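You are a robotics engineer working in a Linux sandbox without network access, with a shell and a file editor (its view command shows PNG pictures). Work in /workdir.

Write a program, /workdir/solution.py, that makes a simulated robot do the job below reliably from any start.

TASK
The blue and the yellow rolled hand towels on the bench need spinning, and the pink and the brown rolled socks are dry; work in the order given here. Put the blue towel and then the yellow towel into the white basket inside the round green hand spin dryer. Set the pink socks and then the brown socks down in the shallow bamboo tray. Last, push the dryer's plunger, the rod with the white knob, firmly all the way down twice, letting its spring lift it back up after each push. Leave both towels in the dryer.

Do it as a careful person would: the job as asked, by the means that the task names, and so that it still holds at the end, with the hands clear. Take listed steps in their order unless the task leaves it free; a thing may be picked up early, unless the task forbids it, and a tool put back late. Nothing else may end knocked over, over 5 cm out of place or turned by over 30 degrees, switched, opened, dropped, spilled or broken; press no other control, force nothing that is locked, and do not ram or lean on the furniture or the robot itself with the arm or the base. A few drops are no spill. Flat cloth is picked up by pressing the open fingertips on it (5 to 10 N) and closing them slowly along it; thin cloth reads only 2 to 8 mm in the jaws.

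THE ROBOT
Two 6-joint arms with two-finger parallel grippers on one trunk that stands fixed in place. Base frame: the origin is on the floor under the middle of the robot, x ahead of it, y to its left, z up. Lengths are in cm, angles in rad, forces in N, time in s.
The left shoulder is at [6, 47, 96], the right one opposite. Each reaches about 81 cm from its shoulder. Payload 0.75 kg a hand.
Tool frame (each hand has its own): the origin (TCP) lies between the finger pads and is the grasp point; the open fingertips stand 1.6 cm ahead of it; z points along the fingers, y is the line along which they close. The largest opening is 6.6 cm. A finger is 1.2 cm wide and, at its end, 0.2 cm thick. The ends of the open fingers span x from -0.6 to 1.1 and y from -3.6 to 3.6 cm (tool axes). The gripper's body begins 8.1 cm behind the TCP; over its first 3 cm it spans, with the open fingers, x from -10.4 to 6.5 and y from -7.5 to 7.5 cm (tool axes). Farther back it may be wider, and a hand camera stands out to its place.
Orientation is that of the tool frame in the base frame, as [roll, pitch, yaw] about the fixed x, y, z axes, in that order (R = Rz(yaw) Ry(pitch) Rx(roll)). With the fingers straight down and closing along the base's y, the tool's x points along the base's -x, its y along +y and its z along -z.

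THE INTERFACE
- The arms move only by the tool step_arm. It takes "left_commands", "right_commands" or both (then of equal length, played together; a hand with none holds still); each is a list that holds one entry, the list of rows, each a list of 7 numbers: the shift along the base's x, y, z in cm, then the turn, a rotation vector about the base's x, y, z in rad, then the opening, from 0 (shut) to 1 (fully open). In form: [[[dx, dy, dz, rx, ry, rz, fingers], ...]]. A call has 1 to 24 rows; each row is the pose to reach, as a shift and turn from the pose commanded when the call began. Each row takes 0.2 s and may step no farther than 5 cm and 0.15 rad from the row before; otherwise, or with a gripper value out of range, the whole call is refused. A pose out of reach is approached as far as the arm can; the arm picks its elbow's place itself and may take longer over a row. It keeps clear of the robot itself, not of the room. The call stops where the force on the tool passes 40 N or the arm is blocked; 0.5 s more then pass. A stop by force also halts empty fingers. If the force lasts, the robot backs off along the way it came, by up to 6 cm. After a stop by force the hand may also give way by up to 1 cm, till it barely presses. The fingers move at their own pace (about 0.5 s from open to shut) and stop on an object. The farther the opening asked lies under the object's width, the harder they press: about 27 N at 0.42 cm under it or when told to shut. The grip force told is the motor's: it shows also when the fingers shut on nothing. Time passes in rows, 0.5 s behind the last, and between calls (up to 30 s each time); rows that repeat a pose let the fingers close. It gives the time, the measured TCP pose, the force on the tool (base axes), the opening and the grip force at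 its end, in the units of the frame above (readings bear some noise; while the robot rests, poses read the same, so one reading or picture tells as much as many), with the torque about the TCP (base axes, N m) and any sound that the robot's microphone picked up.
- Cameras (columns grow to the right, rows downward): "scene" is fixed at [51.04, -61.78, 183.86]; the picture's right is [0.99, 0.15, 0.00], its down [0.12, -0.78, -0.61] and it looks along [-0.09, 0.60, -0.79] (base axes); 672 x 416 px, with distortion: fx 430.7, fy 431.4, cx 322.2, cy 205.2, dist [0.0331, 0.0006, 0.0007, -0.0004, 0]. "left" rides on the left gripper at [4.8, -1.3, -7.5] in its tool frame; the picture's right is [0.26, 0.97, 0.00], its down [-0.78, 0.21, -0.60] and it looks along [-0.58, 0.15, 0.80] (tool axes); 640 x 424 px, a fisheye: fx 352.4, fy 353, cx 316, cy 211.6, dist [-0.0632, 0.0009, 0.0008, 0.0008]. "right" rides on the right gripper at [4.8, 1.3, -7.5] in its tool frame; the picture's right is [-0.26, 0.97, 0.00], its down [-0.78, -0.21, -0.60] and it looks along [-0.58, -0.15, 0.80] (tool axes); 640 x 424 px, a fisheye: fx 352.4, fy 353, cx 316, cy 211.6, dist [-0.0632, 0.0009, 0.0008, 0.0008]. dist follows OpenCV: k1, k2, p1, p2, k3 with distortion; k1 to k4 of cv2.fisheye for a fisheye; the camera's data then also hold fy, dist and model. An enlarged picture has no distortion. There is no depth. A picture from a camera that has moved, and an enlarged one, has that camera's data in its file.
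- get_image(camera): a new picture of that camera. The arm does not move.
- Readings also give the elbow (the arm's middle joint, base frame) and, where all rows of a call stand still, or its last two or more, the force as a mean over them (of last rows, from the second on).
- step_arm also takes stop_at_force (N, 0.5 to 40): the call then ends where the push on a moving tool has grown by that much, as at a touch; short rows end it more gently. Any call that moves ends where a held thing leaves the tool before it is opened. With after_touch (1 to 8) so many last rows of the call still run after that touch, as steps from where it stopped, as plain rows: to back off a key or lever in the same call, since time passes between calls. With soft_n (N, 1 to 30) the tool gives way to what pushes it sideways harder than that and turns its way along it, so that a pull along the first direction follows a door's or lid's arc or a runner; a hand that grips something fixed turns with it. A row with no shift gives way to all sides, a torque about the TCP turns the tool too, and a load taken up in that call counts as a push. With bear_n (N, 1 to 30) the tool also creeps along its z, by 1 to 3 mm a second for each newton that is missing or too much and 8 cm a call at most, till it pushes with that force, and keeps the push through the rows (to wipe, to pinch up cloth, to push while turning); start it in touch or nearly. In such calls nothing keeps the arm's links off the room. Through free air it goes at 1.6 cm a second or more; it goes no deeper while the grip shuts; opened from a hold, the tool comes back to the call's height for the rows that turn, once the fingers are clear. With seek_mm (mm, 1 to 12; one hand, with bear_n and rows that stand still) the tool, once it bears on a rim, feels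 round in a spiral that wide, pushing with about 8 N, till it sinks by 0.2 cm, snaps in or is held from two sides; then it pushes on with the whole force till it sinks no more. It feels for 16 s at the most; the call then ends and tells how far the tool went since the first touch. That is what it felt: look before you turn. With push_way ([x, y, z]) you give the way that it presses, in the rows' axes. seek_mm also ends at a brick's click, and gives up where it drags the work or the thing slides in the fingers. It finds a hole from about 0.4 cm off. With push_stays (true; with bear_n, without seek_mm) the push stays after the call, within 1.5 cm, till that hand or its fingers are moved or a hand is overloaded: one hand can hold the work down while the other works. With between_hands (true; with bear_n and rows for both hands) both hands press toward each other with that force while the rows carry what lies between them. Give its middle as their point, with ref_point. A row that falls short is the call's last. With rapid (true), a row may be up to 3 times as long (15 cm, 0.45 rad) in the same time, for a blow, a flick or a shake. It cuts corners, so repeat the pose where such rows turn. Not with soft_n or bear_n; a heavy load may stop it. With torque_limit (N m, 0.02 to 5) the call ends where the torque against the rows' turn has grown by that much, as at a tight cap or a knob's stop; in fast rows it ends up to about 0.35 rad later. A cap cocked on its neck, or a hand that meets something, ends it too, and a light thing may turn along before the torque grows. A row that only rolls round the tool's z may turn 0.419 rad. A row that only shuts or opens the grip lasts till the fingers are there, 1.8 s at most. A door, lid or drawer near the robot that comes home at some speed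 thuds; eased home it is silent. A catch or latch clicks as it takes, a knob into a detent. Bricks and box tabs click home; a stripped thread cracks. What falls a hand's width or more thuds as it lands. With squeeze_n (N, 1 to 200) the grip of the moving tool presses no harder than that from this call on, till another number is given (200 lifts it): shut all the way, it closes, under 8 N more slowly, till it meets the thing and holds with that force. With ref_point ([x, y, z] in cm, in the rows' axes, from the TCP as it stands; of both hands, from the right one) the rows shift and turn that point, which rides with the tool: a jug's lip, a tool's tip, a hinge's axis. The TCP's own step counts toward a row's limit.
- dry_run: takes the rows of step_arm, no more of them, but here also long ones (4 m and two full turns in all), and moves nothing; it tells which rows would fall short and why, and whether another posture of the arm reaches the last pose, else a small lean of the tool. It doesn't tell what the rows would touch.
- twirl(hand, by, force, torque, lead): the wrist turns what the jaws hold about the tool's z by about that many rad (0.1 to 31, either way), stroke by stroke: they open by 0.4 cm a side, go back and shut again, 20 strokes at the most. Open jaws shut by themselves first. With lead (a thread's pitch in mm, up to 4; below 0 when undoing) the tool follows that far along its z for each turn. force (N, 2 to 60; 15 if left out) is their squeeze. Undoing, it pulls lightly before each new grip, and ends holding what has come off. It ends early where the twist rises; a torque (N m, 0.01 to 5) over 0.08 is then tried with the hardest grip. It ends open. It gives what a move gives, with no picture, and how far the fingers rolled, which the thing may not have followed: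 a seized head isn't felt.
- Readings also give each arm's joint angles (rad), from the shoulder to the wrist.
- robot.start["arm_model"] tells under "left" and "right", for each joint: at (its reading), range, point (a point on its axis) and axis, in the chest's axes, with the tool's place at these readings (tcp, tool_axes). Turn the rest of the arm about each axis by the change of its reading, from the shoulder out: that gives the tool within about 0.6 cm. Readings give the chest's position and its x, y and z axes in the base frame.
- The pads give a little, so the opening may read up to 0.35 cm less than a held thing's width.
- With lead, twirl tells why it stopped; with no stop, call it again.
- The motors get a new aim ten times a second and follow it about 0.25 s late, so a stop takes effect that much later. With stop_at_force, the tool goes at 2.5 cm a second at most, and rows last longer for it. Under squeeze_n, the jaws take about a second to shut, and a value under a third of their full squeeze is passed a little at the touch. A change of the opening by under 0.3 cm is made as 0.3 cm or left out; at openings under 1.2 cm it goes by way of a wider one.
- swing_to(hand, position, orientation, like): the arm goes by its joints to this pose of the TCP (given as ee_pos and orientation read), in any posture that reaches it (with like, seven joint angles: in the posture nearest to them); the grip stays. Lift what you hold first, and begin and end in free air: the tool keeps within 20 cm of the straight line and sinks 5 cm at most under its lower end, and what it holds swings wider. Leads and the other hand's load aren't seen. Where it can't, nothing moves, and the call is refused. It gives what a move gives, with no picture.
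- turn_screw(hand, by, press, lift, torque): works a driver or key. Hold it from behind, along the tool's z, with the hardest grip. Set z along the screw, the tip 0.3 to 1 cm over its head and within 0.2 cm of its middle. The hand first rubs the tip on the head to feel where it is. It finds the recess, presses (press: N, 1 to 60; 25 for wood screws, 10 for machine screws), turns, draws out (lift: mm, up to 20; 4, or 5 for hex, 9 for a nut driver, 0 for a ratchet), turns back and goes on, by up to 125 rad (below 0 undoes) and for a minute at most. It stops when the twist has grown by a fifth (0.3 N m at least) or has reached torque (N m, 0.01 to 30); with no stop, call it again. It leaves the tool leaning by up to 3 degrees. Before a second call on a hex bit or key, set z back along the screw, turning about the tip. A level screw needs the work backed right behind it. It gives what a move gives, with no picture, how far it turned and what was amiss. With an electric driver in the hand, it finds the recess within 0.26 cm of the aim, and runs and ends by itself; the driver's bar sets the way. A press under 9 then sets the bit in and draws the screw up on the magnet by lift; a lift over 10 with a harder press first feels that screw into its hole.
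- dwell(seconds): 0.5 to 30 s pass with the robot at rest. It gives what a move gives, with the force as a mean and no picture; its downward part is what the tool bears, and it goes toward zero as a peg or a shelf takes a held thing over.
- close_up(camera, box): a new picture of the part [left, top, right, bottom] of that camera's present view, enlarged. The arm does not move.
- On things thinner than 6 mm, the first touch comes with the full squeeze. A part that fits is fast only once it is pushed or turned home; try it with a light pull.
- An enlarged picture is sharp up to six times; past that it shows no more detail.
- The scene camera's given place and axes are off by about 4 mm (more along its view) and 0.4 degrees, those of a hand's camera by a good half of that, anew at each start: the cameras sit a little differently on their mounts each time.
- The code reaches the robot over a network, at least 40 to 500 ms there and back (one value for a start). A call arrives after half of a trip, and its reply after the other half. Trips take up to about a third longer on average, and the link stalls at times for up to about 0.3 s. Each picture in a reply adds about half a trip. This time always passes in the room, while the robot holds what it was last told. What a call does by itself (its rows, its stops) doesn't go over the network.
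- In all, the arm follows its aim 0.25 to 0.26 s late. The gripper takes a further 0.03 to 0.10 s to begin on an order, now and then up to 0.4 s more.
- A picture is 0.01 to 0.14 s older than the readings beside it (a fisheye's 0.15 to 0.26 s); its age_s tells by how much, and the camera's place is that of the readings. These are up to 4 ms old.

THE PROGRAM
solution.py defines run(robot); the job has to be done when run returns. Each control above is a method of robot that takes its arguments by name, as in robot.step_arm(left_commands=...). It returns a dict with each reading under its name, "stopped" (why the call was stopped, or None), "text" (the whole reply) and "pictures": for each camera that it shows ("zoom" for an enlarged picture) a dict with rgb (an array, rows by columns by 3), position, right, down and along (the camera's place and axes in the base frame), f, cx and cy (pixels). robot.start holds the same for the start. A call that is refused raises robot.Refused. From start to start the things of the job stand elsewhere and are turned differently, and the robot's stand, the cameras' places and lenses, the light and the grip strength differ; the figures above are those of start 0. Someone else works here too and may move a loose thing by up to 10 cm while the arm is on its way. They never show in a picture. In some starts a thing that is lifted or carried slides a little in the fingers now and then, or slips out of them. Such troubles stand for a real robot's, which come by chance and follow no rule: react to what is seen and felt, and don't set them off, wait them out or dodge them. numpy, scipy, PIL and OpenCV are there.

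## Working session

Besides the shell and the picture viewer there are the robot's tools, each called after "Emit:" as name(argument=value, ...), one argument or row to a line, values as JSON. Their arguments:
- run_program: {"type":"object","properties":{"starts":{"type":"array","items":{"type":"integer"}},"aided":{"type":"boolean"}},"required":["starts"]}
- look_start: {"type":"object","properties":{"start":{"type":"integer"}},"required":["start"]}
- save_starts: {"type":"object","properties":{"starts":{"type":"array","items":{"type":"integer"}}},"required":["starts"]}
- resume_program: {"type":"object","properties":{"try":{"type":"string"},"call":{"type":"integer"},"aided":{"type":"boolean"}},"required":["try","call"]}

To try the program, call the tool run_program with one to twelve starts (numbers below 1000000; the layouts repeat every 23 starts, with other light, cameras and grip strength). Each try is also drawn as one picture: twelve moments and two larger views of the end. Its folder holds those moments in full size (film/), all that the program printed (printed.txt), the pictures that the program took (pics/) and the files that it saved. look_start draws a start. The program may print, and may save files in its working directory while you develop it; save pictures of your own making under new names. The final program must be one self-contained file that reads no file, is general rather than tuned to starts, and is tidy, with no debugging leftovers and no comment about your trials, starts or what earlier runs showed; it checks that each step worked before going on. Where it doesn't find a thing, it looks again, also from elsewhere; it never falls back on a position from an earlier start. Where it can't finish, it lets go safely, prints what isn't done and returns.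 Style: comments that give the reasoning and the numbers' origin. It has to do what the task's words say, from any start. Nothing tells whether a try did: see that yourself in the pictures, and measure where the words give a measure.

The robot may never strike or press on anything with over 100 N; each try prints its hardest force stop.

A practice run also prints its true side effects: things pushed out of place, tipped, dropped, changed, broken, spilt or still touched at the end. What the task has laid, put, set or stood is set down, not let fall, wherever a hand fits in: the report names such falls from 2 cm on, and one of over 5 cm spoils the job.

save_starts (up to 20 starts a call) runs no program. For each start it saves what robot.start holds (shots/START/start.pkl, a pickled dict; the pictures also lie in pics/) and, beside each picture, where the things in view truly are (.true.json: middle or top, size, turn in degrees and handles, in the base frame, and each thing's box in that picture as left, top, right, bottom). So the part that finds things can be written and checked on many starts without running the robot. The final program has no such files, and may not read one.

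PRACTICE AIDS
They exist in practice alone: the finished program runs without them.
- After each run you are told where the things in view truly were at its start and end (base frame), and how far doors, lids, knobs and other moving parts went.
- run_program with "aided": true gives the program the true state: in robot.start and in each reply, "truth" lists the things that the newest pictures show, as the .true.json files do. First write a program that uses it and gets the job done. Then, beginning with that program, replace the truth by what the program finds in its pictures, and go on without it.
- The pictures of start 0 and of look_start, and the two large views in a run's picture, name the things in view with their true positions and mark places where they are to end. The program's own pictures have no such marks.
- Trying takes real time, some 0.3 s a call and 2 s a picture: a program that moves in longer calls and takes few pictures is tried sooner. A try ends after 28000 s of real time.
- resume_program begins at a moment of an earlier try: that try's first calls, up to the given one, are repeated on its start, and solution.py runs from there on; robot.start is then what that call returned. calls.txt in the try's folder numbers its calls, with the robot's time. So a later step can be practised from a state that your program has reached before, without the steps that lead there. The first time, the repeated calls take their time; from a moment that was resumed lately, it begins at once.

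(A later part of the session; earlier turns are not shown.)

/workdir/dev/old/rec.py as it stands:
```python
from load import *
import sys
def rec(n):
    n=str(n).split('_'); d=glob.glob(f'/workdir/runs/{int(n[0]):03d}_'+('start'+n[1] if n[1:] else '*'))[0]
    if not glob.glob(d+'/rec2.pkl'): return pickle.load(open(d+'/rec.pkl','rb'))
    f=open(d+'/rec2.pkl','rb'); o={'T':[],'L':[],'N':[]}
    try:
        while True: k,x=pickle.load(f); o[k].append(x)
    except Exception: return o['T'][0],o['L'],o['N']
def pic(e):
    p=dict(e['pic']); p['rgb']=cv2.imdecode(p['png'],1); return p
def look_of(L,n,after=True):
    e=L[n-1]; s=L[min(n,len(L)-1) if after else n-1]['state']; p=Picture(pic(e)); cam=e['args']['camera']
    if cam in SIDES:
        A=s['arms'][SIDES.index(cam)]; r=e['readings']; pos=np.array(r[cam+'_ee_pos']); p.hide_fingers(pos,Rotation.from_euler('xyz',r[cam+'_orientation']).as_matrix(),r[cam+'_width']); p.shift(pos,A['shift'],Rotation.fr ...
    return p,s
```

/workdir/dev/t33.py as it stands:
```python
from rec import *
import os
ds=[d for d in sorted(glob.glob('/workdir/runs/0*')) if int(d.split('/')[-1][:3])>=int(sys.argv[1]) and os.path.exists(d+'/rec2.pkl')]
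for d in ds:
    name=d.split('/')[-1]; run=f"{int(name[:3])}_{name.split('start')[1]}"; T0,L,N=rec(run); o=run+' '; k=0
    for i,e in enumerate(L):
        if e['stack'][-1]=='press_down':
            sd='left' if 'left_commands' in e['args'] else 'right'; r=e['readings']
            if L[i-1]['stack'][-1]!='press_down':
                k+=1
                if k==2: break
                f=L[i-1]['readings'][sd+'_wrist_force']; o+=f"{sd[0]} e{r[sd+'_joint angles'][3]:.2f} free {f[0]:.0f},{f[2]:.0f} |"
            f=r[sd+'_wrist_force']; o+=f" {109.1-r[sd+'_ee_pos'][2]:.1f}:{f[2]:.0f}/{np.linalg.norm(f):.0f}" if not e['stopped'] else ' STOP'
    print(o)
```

```bash
cd /workdir/dev; python t33.py 12; ls /workdir/runs | tail -30
```

```text
12_20 r e1.39 free 20,10 | 5.3:18/24 6.4:21/25 6.7:20/24 7.0:24/28 7.0:28/31
13_0 r e1.22 free 28,13 | 4.1:22/30 5.8:26/28 6.7:28/30 6.7:34/35
13_10 r e1.20 free 22,11 | 3.1:21/26 5.1:25/27 6.0:28/28 6.4:29/29 6.7:29/29 6.7:34/35
13_11 r e1.37 free 19,10 | 4.3:21/28 5.9:26/28 6.5:26/27 6.6:34/35
13_13 r e1.50 free 17,10 | 4.8:27/31 6.3:32/34 6.8:33/35 STOP
13_16 r e1.20 free 25,12 | 4.2:25/30 6.5:31/32 7.1:31/32 7.3:36/37 STOP
13_17 r e1.29 free 23,10 | 4.5:21/26 6.0:24/26 6.6:24/27 6.7:31/33
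14_21 l e1.48 free 12,10 | 4.7:17/22 5.5:19/22 6.3:20/22 6.5:26/28
14_22 r e1.39 free 22,9 | 5.4:18/26 6.1:20/23 6.8:21/23 6.9:27/29
14_24 r e1.40 free 24,10 | 5.6:18/24 6.3:20/23 6.9:19/22 7.1:24/27 7.1:29/31
14_25 r e1.75 free 15,8 | 5.8:18/21 6.7:20/21 6.9:28/28 6.9:35/36
14_26 r e1.41 free 20,10 | 4.3:27/30 5.1:28/30 6.0:32/33 6.5:32/34 6.7:37/39 STOP
14_29 r e1.75 free 16,9 | 5.4:20/23 6.3:22/24 6.6:23/24 6.8:29/30 6.8:40/40
14_30 r e1.55 free 19,10 | 4.6:28/31 5.4:30/32 6.2:32/32 6.6:34/35 6.9:39/40 STOP
14_32 r e1.75 free 17,10 | 5.6:21/23 6.5:22/24 6.9:24/26 6.9:33/34
14_35 r e1.71 free 16,10 | 4.9:23/25 5.8:24/26 6.2:25/26 6.7:26/27 7.0:28/28 STOP
15_35 r e1.71 free 15,9 | 5.1:23/25 6.0:25/26 6.4:25/25 6.8:28/28 7.0:34/35
15_50 r e1.74 free 16,9 | 5.2:24/26 6.1:26/26 6.5:27/27 6.8:33/34 STOP
15_51 r e1.51 free 21,10 | 4.7:24/28 5.6:25/29 6.0:26/28 6.3:27/29 6.7:28/30 6.9:36/38
15_53 r e1.51 free 20,11 | 5.3:22/29 6.1:23/26 6.7:24/26 6.9:31/34 6.9:39/41
15_54 r e1.74 free 16,9 | 5.3:26/27 6.1:28/29 6.7:28/29 7.0:36/38 STOP
15_60 r e1.51 free 12,9 | 5.8:21/26 6.3:22/26 6.5:23/26 6.8:24/26 7.0:31/33 7.0:38/39
15_61 r e1.73 free 15,8 | 5.3:18/20 6.1:19/20 6.4:20/21 6.8:20/21 6.9:31/32
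15_64 r e1.44 free 21,11 | 5.0:22/25 5.7:23/25 6.3:24/26 6.8:25/27 7.0:31/34 7.0:36/37
15_65 r e1.47 free 22,10 | 5.1:22/27 5.8:22/26 6.4:23/26 6.8:24/27 6.9:33/35
15_66 
16_70 r e1.38 free 22,10 | 5.0:19/27 5.7:20/26 6.3:21/24 6.7:21/24 7.0:23/26 7.0:27/30
16_71 r e1.72 free 15,7 | 5.1:23/26 5.9:26/27 6.4:27/28 6.8:28/28 6.9:36/37 STOP
16_72 r e1.43 free 20,9 | 4.4:24/29 5.2:25/28 6.1:27/29 6.6:29/31 6.7:35/36 STOP
16_73 r e1.74 free 16,10 | 4.7:29/30 5.6:31/32 6.3:33/33 6.7:35/35 STOP
16_74 r e1.48 free 18,9 | 5.1:22/29 5.9:23/27 6.4:24/27 6.7:24/27 7.0:32/34 STOP
16_75 r e1.76 free 17,8 | 4.9:24/26 5.8:27/28 6.5:28/29 6.8:31/32 STOP
16_76 
16_77 r e1.67 free -14,-8 | 6.0:20/21 6.4:21/21 6.8:22/22 7.1:26/27 7.1:36/36
16_78 r e1.78 free 16,9 | 5.0:27/29 6.0:28/30 6.4:29/30 6.8:32/32 STOP
16_89 r e1.40 free 20,10 | 5.2:19/27 5.9:20/25 6.3:20/25 6.7:21/25 7.0:25/28 7.0:29/33
17_73 r e1.74 free 16,10 | 4.6:28/30 5.6:31/32 STOP
17_76 r e1.56 free 19,10 | 4.9:24/27 5.7:26/27 6.4:26/27 6.8:27/28 7.0:35/37
17_79 r e1.23 free 13,4 | 3.5:20/27 4.0:22/26 4.7:23/26 5.5:24/25 5.6:36/37 STOP
17_80 r e1.36 free 20,10 | 4.0:23/28 4.7:26/28 5.7:28/30 STOP
17_81 r e1.66 free -14,-10 | 5.5:25/26 6.1:27/27 6.6:28/28 6.9:28/28 7.0:38/39
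17_82 r e1.49 free 17,10 | 5.1:20/26 5.9:22/26 6.4:23/26 6.8:24/27 7.0:32/34
17_83 r e1.51 free 20,10 | 4.7:26/30 5.5:27/30 STOP
17_84 r e1.72 free 15,7 | 5.1:22/25 6.1:23/25 6.4:25/26 6.8:24/25 6.9:36/37
17_85 r e1.35 free 23,12 | 4.0:20/24 4.6:22/23 5.5:23/24 6.2:25/25 6.6:26/26 7.0:26/26 7.3:27/27 7.5:32/32 7.5:38/39
17_86 r e1.35 free 23,11 | 4.0:22/28 4.7:22/25 5.5:25/27 6.3:26/28 6.7:27/28 6.8:34/35
17_87 r e1.48 free 20,10 | 5.1:19/25 5.9:20/23 6.4:20/23 6.7:22/24 7.0:28/30 7.0:34/35
17_88 r e1.43 free 22,11 | 4.2:27/32 4.9:28/33 5.8:31/34 STOP
015_start51
015_start53
015_start54
015_start60
015_start61
015_start64
015_start65
015_start66
016_start70
016_start71
016_start72
016_start73
016_start74
016_start75
016_start76
016_start77
016_start78
016_start89
017_start73
017_start76
017_start79
017_start80
017_start81
017_start82
017_start83
017_start84
017_start85
017_start86
017_start87
017_start88
```

```bash
cd /workdir/dev; cat src/10_picture.py src/20_find.py
```

```text
# ---------------------------------------------------------------- pictures

class Picture:
    """A camera picture with its geometry and its pixels sorted by colour."""

    def __init__(self, data):
        self.rgb = np.asarray(data["rgb"])
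        self.size = np.array(self.rgb.shape[1::-1])
        self.origin = np.array(data["position"], float)
        self.axes = np.array([data["right"], data["down"], data["along"]], float).T
        self.focal = np.array([data["f"], data.get("fy", data["f"])])
        self.middle = np.array([data["cx"], data["cy"]])
        self.fisheye = data.get("model") == "fisheye"
        self.dist = np.array(data.get("dist", np.zeros(4)), float)
        self.masks = colour_masks(self.rgb)

    def _distort(self, r):
        k = self.dist if self.fisheye else self.dist[:2]
        return r * (1 + sum(c * r ** (2 * n + 2) for n, c in enumerate(k)))

    def project(self, points):
        local = (np.asarray(points, float) - self.origin) @ self.axes
        off_axis = np.maximum(np.hypot(local[..., 0], local[..., 1]), 1e-9)
        r = np.minimum(np.arctan2(off_axis, local[..., 2]), 1.5)
        r = self._distort(r if self.fisheye else np.minimum(np.tan(r), 2.0))
        return self.middle + self.focal * local[..., :2] * (r / off_axis)[..., None]

    def rays(self, pixels):
        flat = (np.asarray(pixels, float) - self.middle) / self.focal
        seen = np.maximum(np.linalg.norm(flat, axis=-1, keepdims=True), 1e-9)
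        r = seen
        for _ in range(8):
            r = r * seen / self._distort(r)
        angle = r if self.fisheye else np.arctan(r)
        return np.concatenate([flat / seen * np.sin(angle), np.cos(angle)], -1) @ self.axes.T

    def on_level(self, pixels, z):
        rays = self.rays(pixels)
        return self.origin + rays * (z - self.origin[2]) / np.minimum(rays[..., 2:], -1e-3)

    def sample(self, image, points, outside=0):
        """The image's values where these points show."""
        pixels = np.round(self.project(points)).astype(int)
        inside = ((pixels >= 0) & (pixels < self.size)).all(-1)
        pixels = np.clip(pixels, 0, self.size - 1)
        return np.where(inside, image[pixels[..., 1], pixels[..., 0]], outside)

    def any_of(self, names):
        return np.any([self.masks[name] for name in names], axis=0)

    def hide_fingers(self, position, axes, width):
        """The glossy fingers mirror the colours near them, so they are blanked by their known shape."""
        corners = np.array([[x, y, z] for x0, x1, thick, z in ((-0.2, 0.9, 0.2, 1.6), (-1.7, 2.0, 1.3, -2.2),
                                                               (-2.7, 3.0, 2.2, -5.0), (-2.7, 2.8, 2.2, -6.6))
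                            for x in (x0, x1) for y in (width / 2, width / 2 + thick)])
        covered = np.zeros(self.rgb.shape[:2], np.uint8)
        for sign in (1, -1):
            pixels = self.project(position + (corners * [1, sign, 1]) @ axes.T)
            cv2.fillConvexPoly(covered, cv2.convexHull(np.round(pixels).astype(np.int32)), 1)
        covered = cv2.dilate(covered, np.ones((17, 17), np.uint8)) > 0
        self.masks = {name: mask | covered if name == "black" else mask & ~covered
                      for name, mask in self.masks.items()}

    def shift(self, pivot, offset, twist):
        """Turn the camera about a point and then move it."""
        self.origin = pivot + offset + turn(twist) @ (self.origin - pivot)
        self.axes = turn(twist) @ self.axes

    def blobs(self, colour, least=25):
        """The patches of a colour, largest first, each as a mask and its middle pixel."""
        count, labels, stats, middles = cv2.connectedComponentsWithStats(self.masks[colour].astype(np.uint8))
        order = sorted(range(1, count), key=lambda n: -stats[n, cv2.CC_STAT_AREA])
        return [(labels == n, middles[n]) for n in order[:25] if stats[n, cv2.CC_STAT_AREA] >= least]

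    def outline(self, mask, hiders, inside, count=100):
        """Rays through the mask's edges that face away from the pixel `inside`,
        except where the picture's frame or a hider makes that edge."""
        contours, _ = cv2.findContours(mask.astype(np.uint8), cv2.RETR_EXTERNAL, cv2.CHAIN_APPROX_NONE)
        if not contours:
            return np.zeros((0, 3))
        edge = np.concatenate(contours)[:, 0]
        hidden = self.any_of(hiders).astype(np.uint8)
        hidden[[0, -1]] = hidden[:, [0, -1]] = 1
        hidden = cv2.dilate(hidden, np.ones((9, 9), np.uint8))
        beyond = np.round(edge + 4 * unit(edge - inside + 1e-6)).astype(int).clip(0, self.size - 1)
        edge = edge[(hidden[edge[:, 1], edge[:, 0]] == 0) & ~mask[beyond[:, 1], beyond[:, 0]]]
        return self.rays(edge[::len(edge) // count + 1])


def colour_masks(rgb):
    """Sort the pixels by hue, after using the bench's wood to take out the camera's colour cast."""
    image = cv2.GaussianBlur(rgb.astype(np.float32) / 255, (0, 0), 1.0)
    hue, sat, value = cv2.split(cv2.cvtColor(image, cv2.COLOR_RGB2HSV))
    wood = (hue > 24) & (hue < 44) & (sat > 0.25) & (sat < 0.55) & (value > 0.35) & (value < 0.97)
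    level = 0.6
    if wood.mean() > 0.02:
        tone = np.median(image[wood], axis=0)
        level = tone[0]
        image = image * (np.float32([1.0, 0.829, 0.62]) * level / tone)     # hue 33 deg, saturation 0.38
        hue, sat, value = cv2.split(cv2.cvtColor(image, cv2.COLOR_RGB2HSV))
    hue = (hue + 60) % 360 - 60                 # degrees; keeps pink in one piece
    chroma, value = sat * value / level, value / level
    # In shade, wood and brown wool both grow more saturated and turn by some degrees toward yellow.
    warm = hue - 15 * (sat - 0.4)
    coloured = chroma > 0.08
    # The yellow towel keeps a hue of 47 degrees and more; wood comes up to that in deep shade only.
    yellowish = ((warm > 41.5) | (hue > 46 + 25 * np.maximum(0.6 - value, 0))) & (hue < 65)
    masks = {
        "green": coloured & (hue > 68) & (hue < 135) & (sat > 0.42),
        "blue": coloured & (hue > 182) & (hue < 235) & (sat > 0.33),
        "pink": coloured & (hue > -45) & (hue < 5) & (sat > 0.2) & (value > 0.3),
        "yellow": yellowish & (sat > 0.26) & (value > 0.3 + np.maximum(0.6 - sat, 0) * 1.8),
        "brown": coloured & (warm > 8) & (warm < 26) & (sat > 0.25) & (chroma > 0.11) & (value < 1.0),
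        "wood": (warm > 27) & (warm < 41) & ~yellowish & (sat > 0.2) & (value > 0.4),
        "white": (sat < 0.2) & (value > 0.7),
        "black": (value < 0.4) & (chroma < 0.1),
    }
    # Opening removes the thin fringes where two other colours blend.
    masks = {name: morph(mask, cv2.MORPH_OPEN, 5) for name, mask in masks.items()}
    # Closing bridges the shaded spiral in the yellow towel's end, which has the colour of wood.
    masks["yellow"] = morph(masks["yellow"], cv2.MORPH_CLOSE, 11)
    masks["wood"] &= ~masks["yellow"]
    return masks


def morph(mask, operation, size):
    kernel = cv2.getStructuringElement(cv2.MORPH_ELLIPSE, (size, size))
    return cv2.morphologyEx(mask.astype(np.uint8), operation, kernel) > 0


# ---------------------------------------------------------------- finding things

# The part of the bench that the arms can reach: least and greatest x and y.
WORK_AREA = np.array([[18.0, -65.0], [80.0, 60.0]])
HIDERS = ("black", "green", *ROLL_SIZE)       # the colours of what may hide the bench: arms, tub and rolls


def in_work_area(point):
    return bool(((point[:2] > WORK_AREA[0]) & (point[:2] < WORK_AREA[1])).all())


def soften(residuals, scale):
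    """Cauchy's loss in the form of a residual: what lies far beyond `scale` hardly pulls any more."""
    return scale * np.sign(residuals) * np.sqrt(np.log1p((residuals / scale) ** 2))


def robust_fit(residuals, guess, scales):
    """Least squares that trusts far-off points less from one scale to the next; gives the values and the cost."""
    for scale in scales:
        result = least_squares(residuals, guess, args=(scale,), max_nfev=25)
        guess = result.x
    return guess, result.cost


def hiders_of(colour):
    """What may stand in front of a thing and cut its outline short."""
    return ["black"] if colour == "green" else [other for other in HIDERS if other != colour]


def outline_shares(picture, body, mask):
    """Of the body's outline: the share that shows the mask, and the share that shows bare bench.
    Third, the share of the mask that spills over the outline; fourth, the share of wood in a band around it."""
    toward = unit(body.centre - picture.origin)
    first = unit(np.cross(toward, [0.1, 0.7, 0.7]))
    grid = np.linspace(-1.4, 1.4, 44) * np.hypot(body.radius, body.half)
    points = (body.centre + grid[:, None, None] * first + grid[:, None] * np.cross(toward, first)).reshape(-1, 3)
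    gaps = body.ray_gap(picture.origin, unit(points - picture.origin))
    inside, around = points[gaps < -0.25], points[(gaps > 1) & (gaps < 3)]
    if not len(inside):
        return 0.0, 1.0, 1.0, 0.0
    pixels = np.argwhere(mask)[:, ::-1]
    spill = body.ray_gap(picture.origin, picture.rays(pixels[::len(pixels) // 300 + 1])) > 0.5
    wood = picture.masks["wood"]
    shown = picture.sample(~picture.any_of(HIDERS), around)
    return (picture.sample(mask, inside).mean(), picture.sample(wood, inside).mean(), spill.mean(),
            (picture.sample(wood, around).sum() + 1) / (shown.sum() + 1))


def tub_outline(picture, tub, within):
    inside = picture.project(tub.centre + UP * tub.half / 2)
    # Green also shows in specks through the basket's holes.
    patches = sum((mask for mask, _ in picture.blobs("green", 300)), np.zeros_like(picture.masks["green"]))
    rays = picture.outline(patches, hiders_of("green"), inside, 500)
    return rays[np.abs(tub.ray_gap(picture.origin, rays)) < within]


def find_tub(picture):
    """The upright cylinder whose outline best fits a green patch, and the share of that outline that is met."""
    best, best_share = None, 0.25
    for mask, middle in picture.blobs("green", 500)[:4]:
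        for height in (TUB_TOP, (TUB_TOP + BENCH_Z) / 2):
            tub = standing_tub(picture.on_level(middle, height))
            for within, scales in ((12, (4, 1.5)), (3, (1, 0.3))):
                rays = tub_outline(picture, tub, within)
                if len(rays) < 30 or not in_work_area(tub.centre):
                    break
                tub = standing_tub(robust_fit(lambda p, s: soften(standing_tub(p).ray_gap(picture.origin, rays), s),
                                              tub.centre[:2], scales)[0])
            else:
                # The share is counted in sectors around the line of sight.
                met = picture.project(picture.origin + tub_outline(picture, tub, 0.5)) - picture.project(tub.centre)
                share = len(np.unique(np.floor(bearing(met) / np.pi * 18))) / 36
                seen, bare, _, _ = outline_shares(picture, tub, picture.masks["green"])
                if share > best_share and seen > 0.15 and bare < 0.1:
                    best, best_share = tub, share
    return best, best_share


def knob_agreement(picture, tops):
    """For each place of the knob's top, 0 to 1: is there an even white disc with an edge all round?"""
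    image = cv2.GaussianBlur(picture.rgb.astype(np.float32), (0, 0), 1.0)
    spokes = heading(np.arange(32) * np.pi / 16)
    # Seen aslant, the far half of the outline is the knob's upper edge and the near half its lower one.
    sight = unit(tops - picture.origin)
    rim = KNOB_RADIUS * spokes + 0.7 * np.clip(4 * sight @ spokes.T, -1, 1)[..., None] * UP
    middles = tops[:, None] - UP * KNOB_THICKNESS / 2

    def colours(scale):
        return np.stack([picture.sample(image[..., c], middles + scale * rim) for c in range(3)], -1)

    white = picture.sample(picture.masks["white"], middles + 0.75 * rim)
    shown = picture.sample(~picture.masks["black"], middles + 1.2 * rim)
    edge = np.minimum(np.abs(colours(0.85) - colours(1.15)).max(-1) / 30, 1)
    uneven = np.median(np.abs(colours(0.3) - colours(0.55)).max(-1), axis=1)
    return (white * shown * edge).sum(1) / np.maximum(shown.sum(1), 20) / (1 + (uneven / 12) ** 2)


def peak(places, scores, band=0.1):
    """The middle of the plateau at the top of the scores."""
    return np.average(places, axis=0, weights=np.maximum(scores - scores.max() + band, 0))


def plunger_agreement(picture, tub, angles):
    """For each bearing from the tub's axis, -2 to 2: how well knob and housing are seen there.

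    The housing's points speak for it where they are green, against it where they show something else,
    and not at all where they are hidden. The knob counts less, since other things are white too.
    """
    feet = np.append(tub.centre[:2], 0) + PLUNGER_OFFSET * heading(angles)
    block = np.array([[a, b, z] for a in (-2, 0, 2) for b in (-2.5, 0, 2.5) for z in (87, 90, 93, HOUSING_TOP - 1.5)])
    points = (feet[:, None] + block @ np.swapaxes(about(2, angles), 1, 2)).reshape(-1, 3)
    votes = picture.sample(picture.masks["green"] - 2.0 * ~picture.any_of(HIDERS), points)
    # Knob and rod hide the housing from above, and the tub does so from the far side.
    knobs = np.repeat(feet + UP * KNOB_TOP, len(block), axis=0) - picture.origin
    rays = unit(points - picture.origin)
    votes[(tub.ray_gap(picture.origin, rays) < 0.8) | (np.linalg.norm(np.cross(knobs, rays), axis=1) < KNOB_RADIUS + 1)] = 0
    return knob_agreement(picture, feet + UP * KNOB_TOP) ** 2 + votes.reshape(len(angles), -1).mean(1)


def floor_under(picture, pixel, tub):
    """The floor that a roll at this pixel lies on: the basket's if it shows through the tub's mouth."""
    at_rim = picture.on_level(pixel, TUB_TOP)
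    inside = picture.origin[2] > TUB_TOP and np.linalg.norm((at_rim - tub.centre)[:2]) < TUB_RADIUS
    return BASKET_FLOOR if inside else BENCH_Z


class Sighting:
    """A roll in one picture: where it lies, the rays through its outline, the share of it in view,
    and how much in the picture speaks against it."""

    def __init__(self, roll, rays, share, misfit):
        self.roll, self.rays, self.share, self.misfit = roll, rays, share, misfit
        self.clear = share > 0.6        # with less in view, its place along its axis is unsure


def fit_roll(picture, colour, mask, rays, floor, start):
    """The lying roll that best fits an outline, searched from `start` (x, y and bearing)."""
    def residuals(p, scale):
        # The faint pull toward the start only settles what hidden ends leave open.
        gaps = lying_roll(colour, p, p[2], floor).ray_gap(picture.origin, rays)
        return np.append(soften(gaps, scale), 0.03 * (p - start)[:2])

    p, cost = robust_fit(residuals, start, (1.0, 0.2))
    roll = lying_roll(colour, p, p[2], floor)
    seen, bare, spill, wood_around = outline_shares(picture, roll, mask)
    misfit = 1.5 * bare + 2 * spill + 3 * cost / len(rays)
    # Cloths and boxes at the back have like colours, but don't lie on bare wood.
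    if floor == BENCH_Z:
        misfit += 4 * max(0.3 - wood_around, 0)
    return Sighting(roll, rays, seen, misfit)


def find_roll(picture, colour, tub, expected=None):
    """The lying roll whose outline best fits a patch of this colour, or None."""
    best, best_score = None, 0.1
    for mask, middle in picture.blobs(colour, 60):
        floor = floor_under(picture, middle, tub)
        guess = picture.on_level(middle, floor + ROLL_SIZE[colour][0])
        # A roll shows 55 square cm at most; the rest allows for a nearer end and for the lens.
        area = mask.sum() * np.linalg.norm(guess - picture.origin) ** 2 / picture.focal.prod()
        starts = [(*guess[:2], angle) for angle in np.arange(4) * np.pi / 4 if in_work_area(guess) and 5 < area < 110]
        # Seen from close by and end on, it looks larger still, so the expected place is tried regardless.
        if expected is not None and (starts or expected.ray_gap(picture.origin, picture.rays([middle]))[0] < 0):
            starts.insert(0, (*expected.centre[:2], bearing(expected.axis)))
        rays = picture.outline(mask, hiders_of(colour), middle) if starts else []
        if len(rays) < 15:
            continue
        fits = [fit_roll(picture, colour, mask, rays, floor, start) for start in starts]
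        # For one patch, what counts most is that nothing contradicts the fit; the first wins a close call.
        seen = min(fits, key=lambda fit: fit.misfit - 0.2 * fit.share - 0.02 * (fit is fits[0]))
        if seen.share - seen.misfit > best_score:
            best, best_score = seen, seen.share - seen.misfit
    return best


def outline_residuals(body, origin, rays, scale):
    """An outline's misfit in standard deviations: a colour edge is good to about 1.5 pixels,
    and its points err alike, so together they count as twelve."""
    sigma = 0.04 + 0.004 * np.linalg.norm(body.centre - origin)
    return soften(body.ray_gap(origin, rays) / sigma, scale) * np.sqrt(12 / max(len(rays), 40))


def register(picture, pivot, tub, rolls, sightings, doubt):
    """How a hand's camera has to be moved and turned about `pivot` for its picture to fit the known things.

    `doubt` holds the standard deviations of that. The height is left as read, since a picture tells it
    less well than the joints do. The sighted rolls are fitted along with it and returned; one that is
    far from its known place counts as moved and stops serving as a mark.
    """
    names = list(sightings)
    tub_rays = tub_outline(picture, tub, 1.0 + 40 * doubt.turn)

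    def placed(p):
        return {name: sightings[name].roll.moved(sightings[name].roll.centre + [x, y, 0],
                                                 about(2, angle) @ sightings[name].roll.axis)
                for name, (x, y, angle) in zip(names, p[5:].reshape(-1, 3))}

    def residuals(p, scale):
        rotation = turn(p[2:5])
        origin = pivot + [*p[:2], 0] + rotation @ (picture.origin - pivot)
        parts = [p[:2] / doubt.shift, p[2:5] / doubt.turn, 0.02 * p[5:]]
        if len(tub_rays) > 20:
            parts.append(outline_residuals(tub, origin, tub_rays @ rotation.T, scale))
        for name, roll in placed(p).items():
            parts.append(outline_residuals(roll, origin, sightings[name].rays @ rotation.T, scale))
            if name in rolls:
                parts.append(soften((roll.centre - rolls[name].centre)[:2] / 0.5, scale))
                parts.append(soften(np.cross(roll.axis, rolls[name].axis)[2:] / 0.05, scale))
        return np.concatenate(parts)

    p, _ = robust_fit(residuals, np.zeros(5 + 3 * len(names)), (10, 3, 1))
    return np.append(p[:2], 0), p[2:5], placed(p)


def find_tray(picture, middle, span):
    """The tray's x, y and angle within a square of the bench, and the evidence for it (8 at most).

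    The tray has the bench's colour, but its rim is a thin bright line between shaded walls. The picture
    is laid flat at the rim's height and a rectangle slid over it. Each half of each side speaks for it
    if its line stands out more than the bench's grain, against it if less, and not at all if hidden.
    """
    step, grain = 0.2, 0.075
    line = np.arange(-span, span + step / 2, step)
    pixels = picture.project(np.stack(np.meshgrid(line + middle[0], line + middle[1], TRAY_TOP), -1)[:, :, 0])
    grey, wood, clear = (
        cv2.remap(image.astype(np.float32), pixels.astype(np.float32), None, cv2.INTER_LINEAR)
        for image in (np.log(picture.rgb.mean(2) + 10), picture.masks["wood"], ~picture.any_of(HIDERS)))
    clear = cv2.erode(np.floor(clear + 0.01), np.ones((7, 7), np.uint8))
    half = np.round((TRAY_HALF - 0.2) / step).astype(int)

    def best_at(angle):
        warp = cv2.getRotationMatrix2D(((len(line) - 1) / 2,) * 2, np.degrees(angle), 1)
        image, floor, shown = (cv2.warpAffine(flat, warp, flat.shape) for flat in (grey, wood, clear))
        score = 0
        for axis in (0, 1):
            length = half[axis] - 4             # leaves out the rounded corner
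            along = (1, length) if axis else (length, 1)
            ridge = np.clip(image - (np.roll(image, 2, axis) + np.roll(image, -2, axis)) / 2, -0.4, 0.4)
            share = cv2.blur(shown, along)
            contrast = cv2.blur(ridge * shown, along) / np.maximum(share, 0.05)
            # A hand's picture may put a side 0.4 cm off.
            contrast = cv2.dilate(contrast, np.ones((1, 5) if axis else (5, 1), np.uint8))
            evidence = share * np.log(np.clip(contrast / grain, 0.2, np.e))
            score += sum(np.roll(evidence, (side * half[1 - axis], end * length // 2), (axis, 1 - axis))
                         for side in (1, -1) for end in (1, -1))
        score[cv2.blur(floor, tuple(2 * half)) < 0.3] = 0
        score[:half[1]] = score[-half[1]:] = score[:, :half[0]] = score[:, -half[0]:] = 0
        row, column = np.unravel_index(cv2.GaussianBlur(score, (0, 0), 1.5).argmax(), score.shape)
        return score[row, column], angle, middle[:2] + about(2, angle)[:2, :2] @ [line[column], line[row]]

    rough = max((best_at(angle) for angle in np.radians(np.arange(0, 180, 3.0))), key=lambda fit: fit[0])[1]
    scores, angles, places = zip(*(best_at(rough + angle) for angle in np.radians(np.arange(-4, 4.1))))
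    return np.append(places[np.argmax(scores)], peak(np.array(angles), np.array(scores), 0.3)), max(scores)
```

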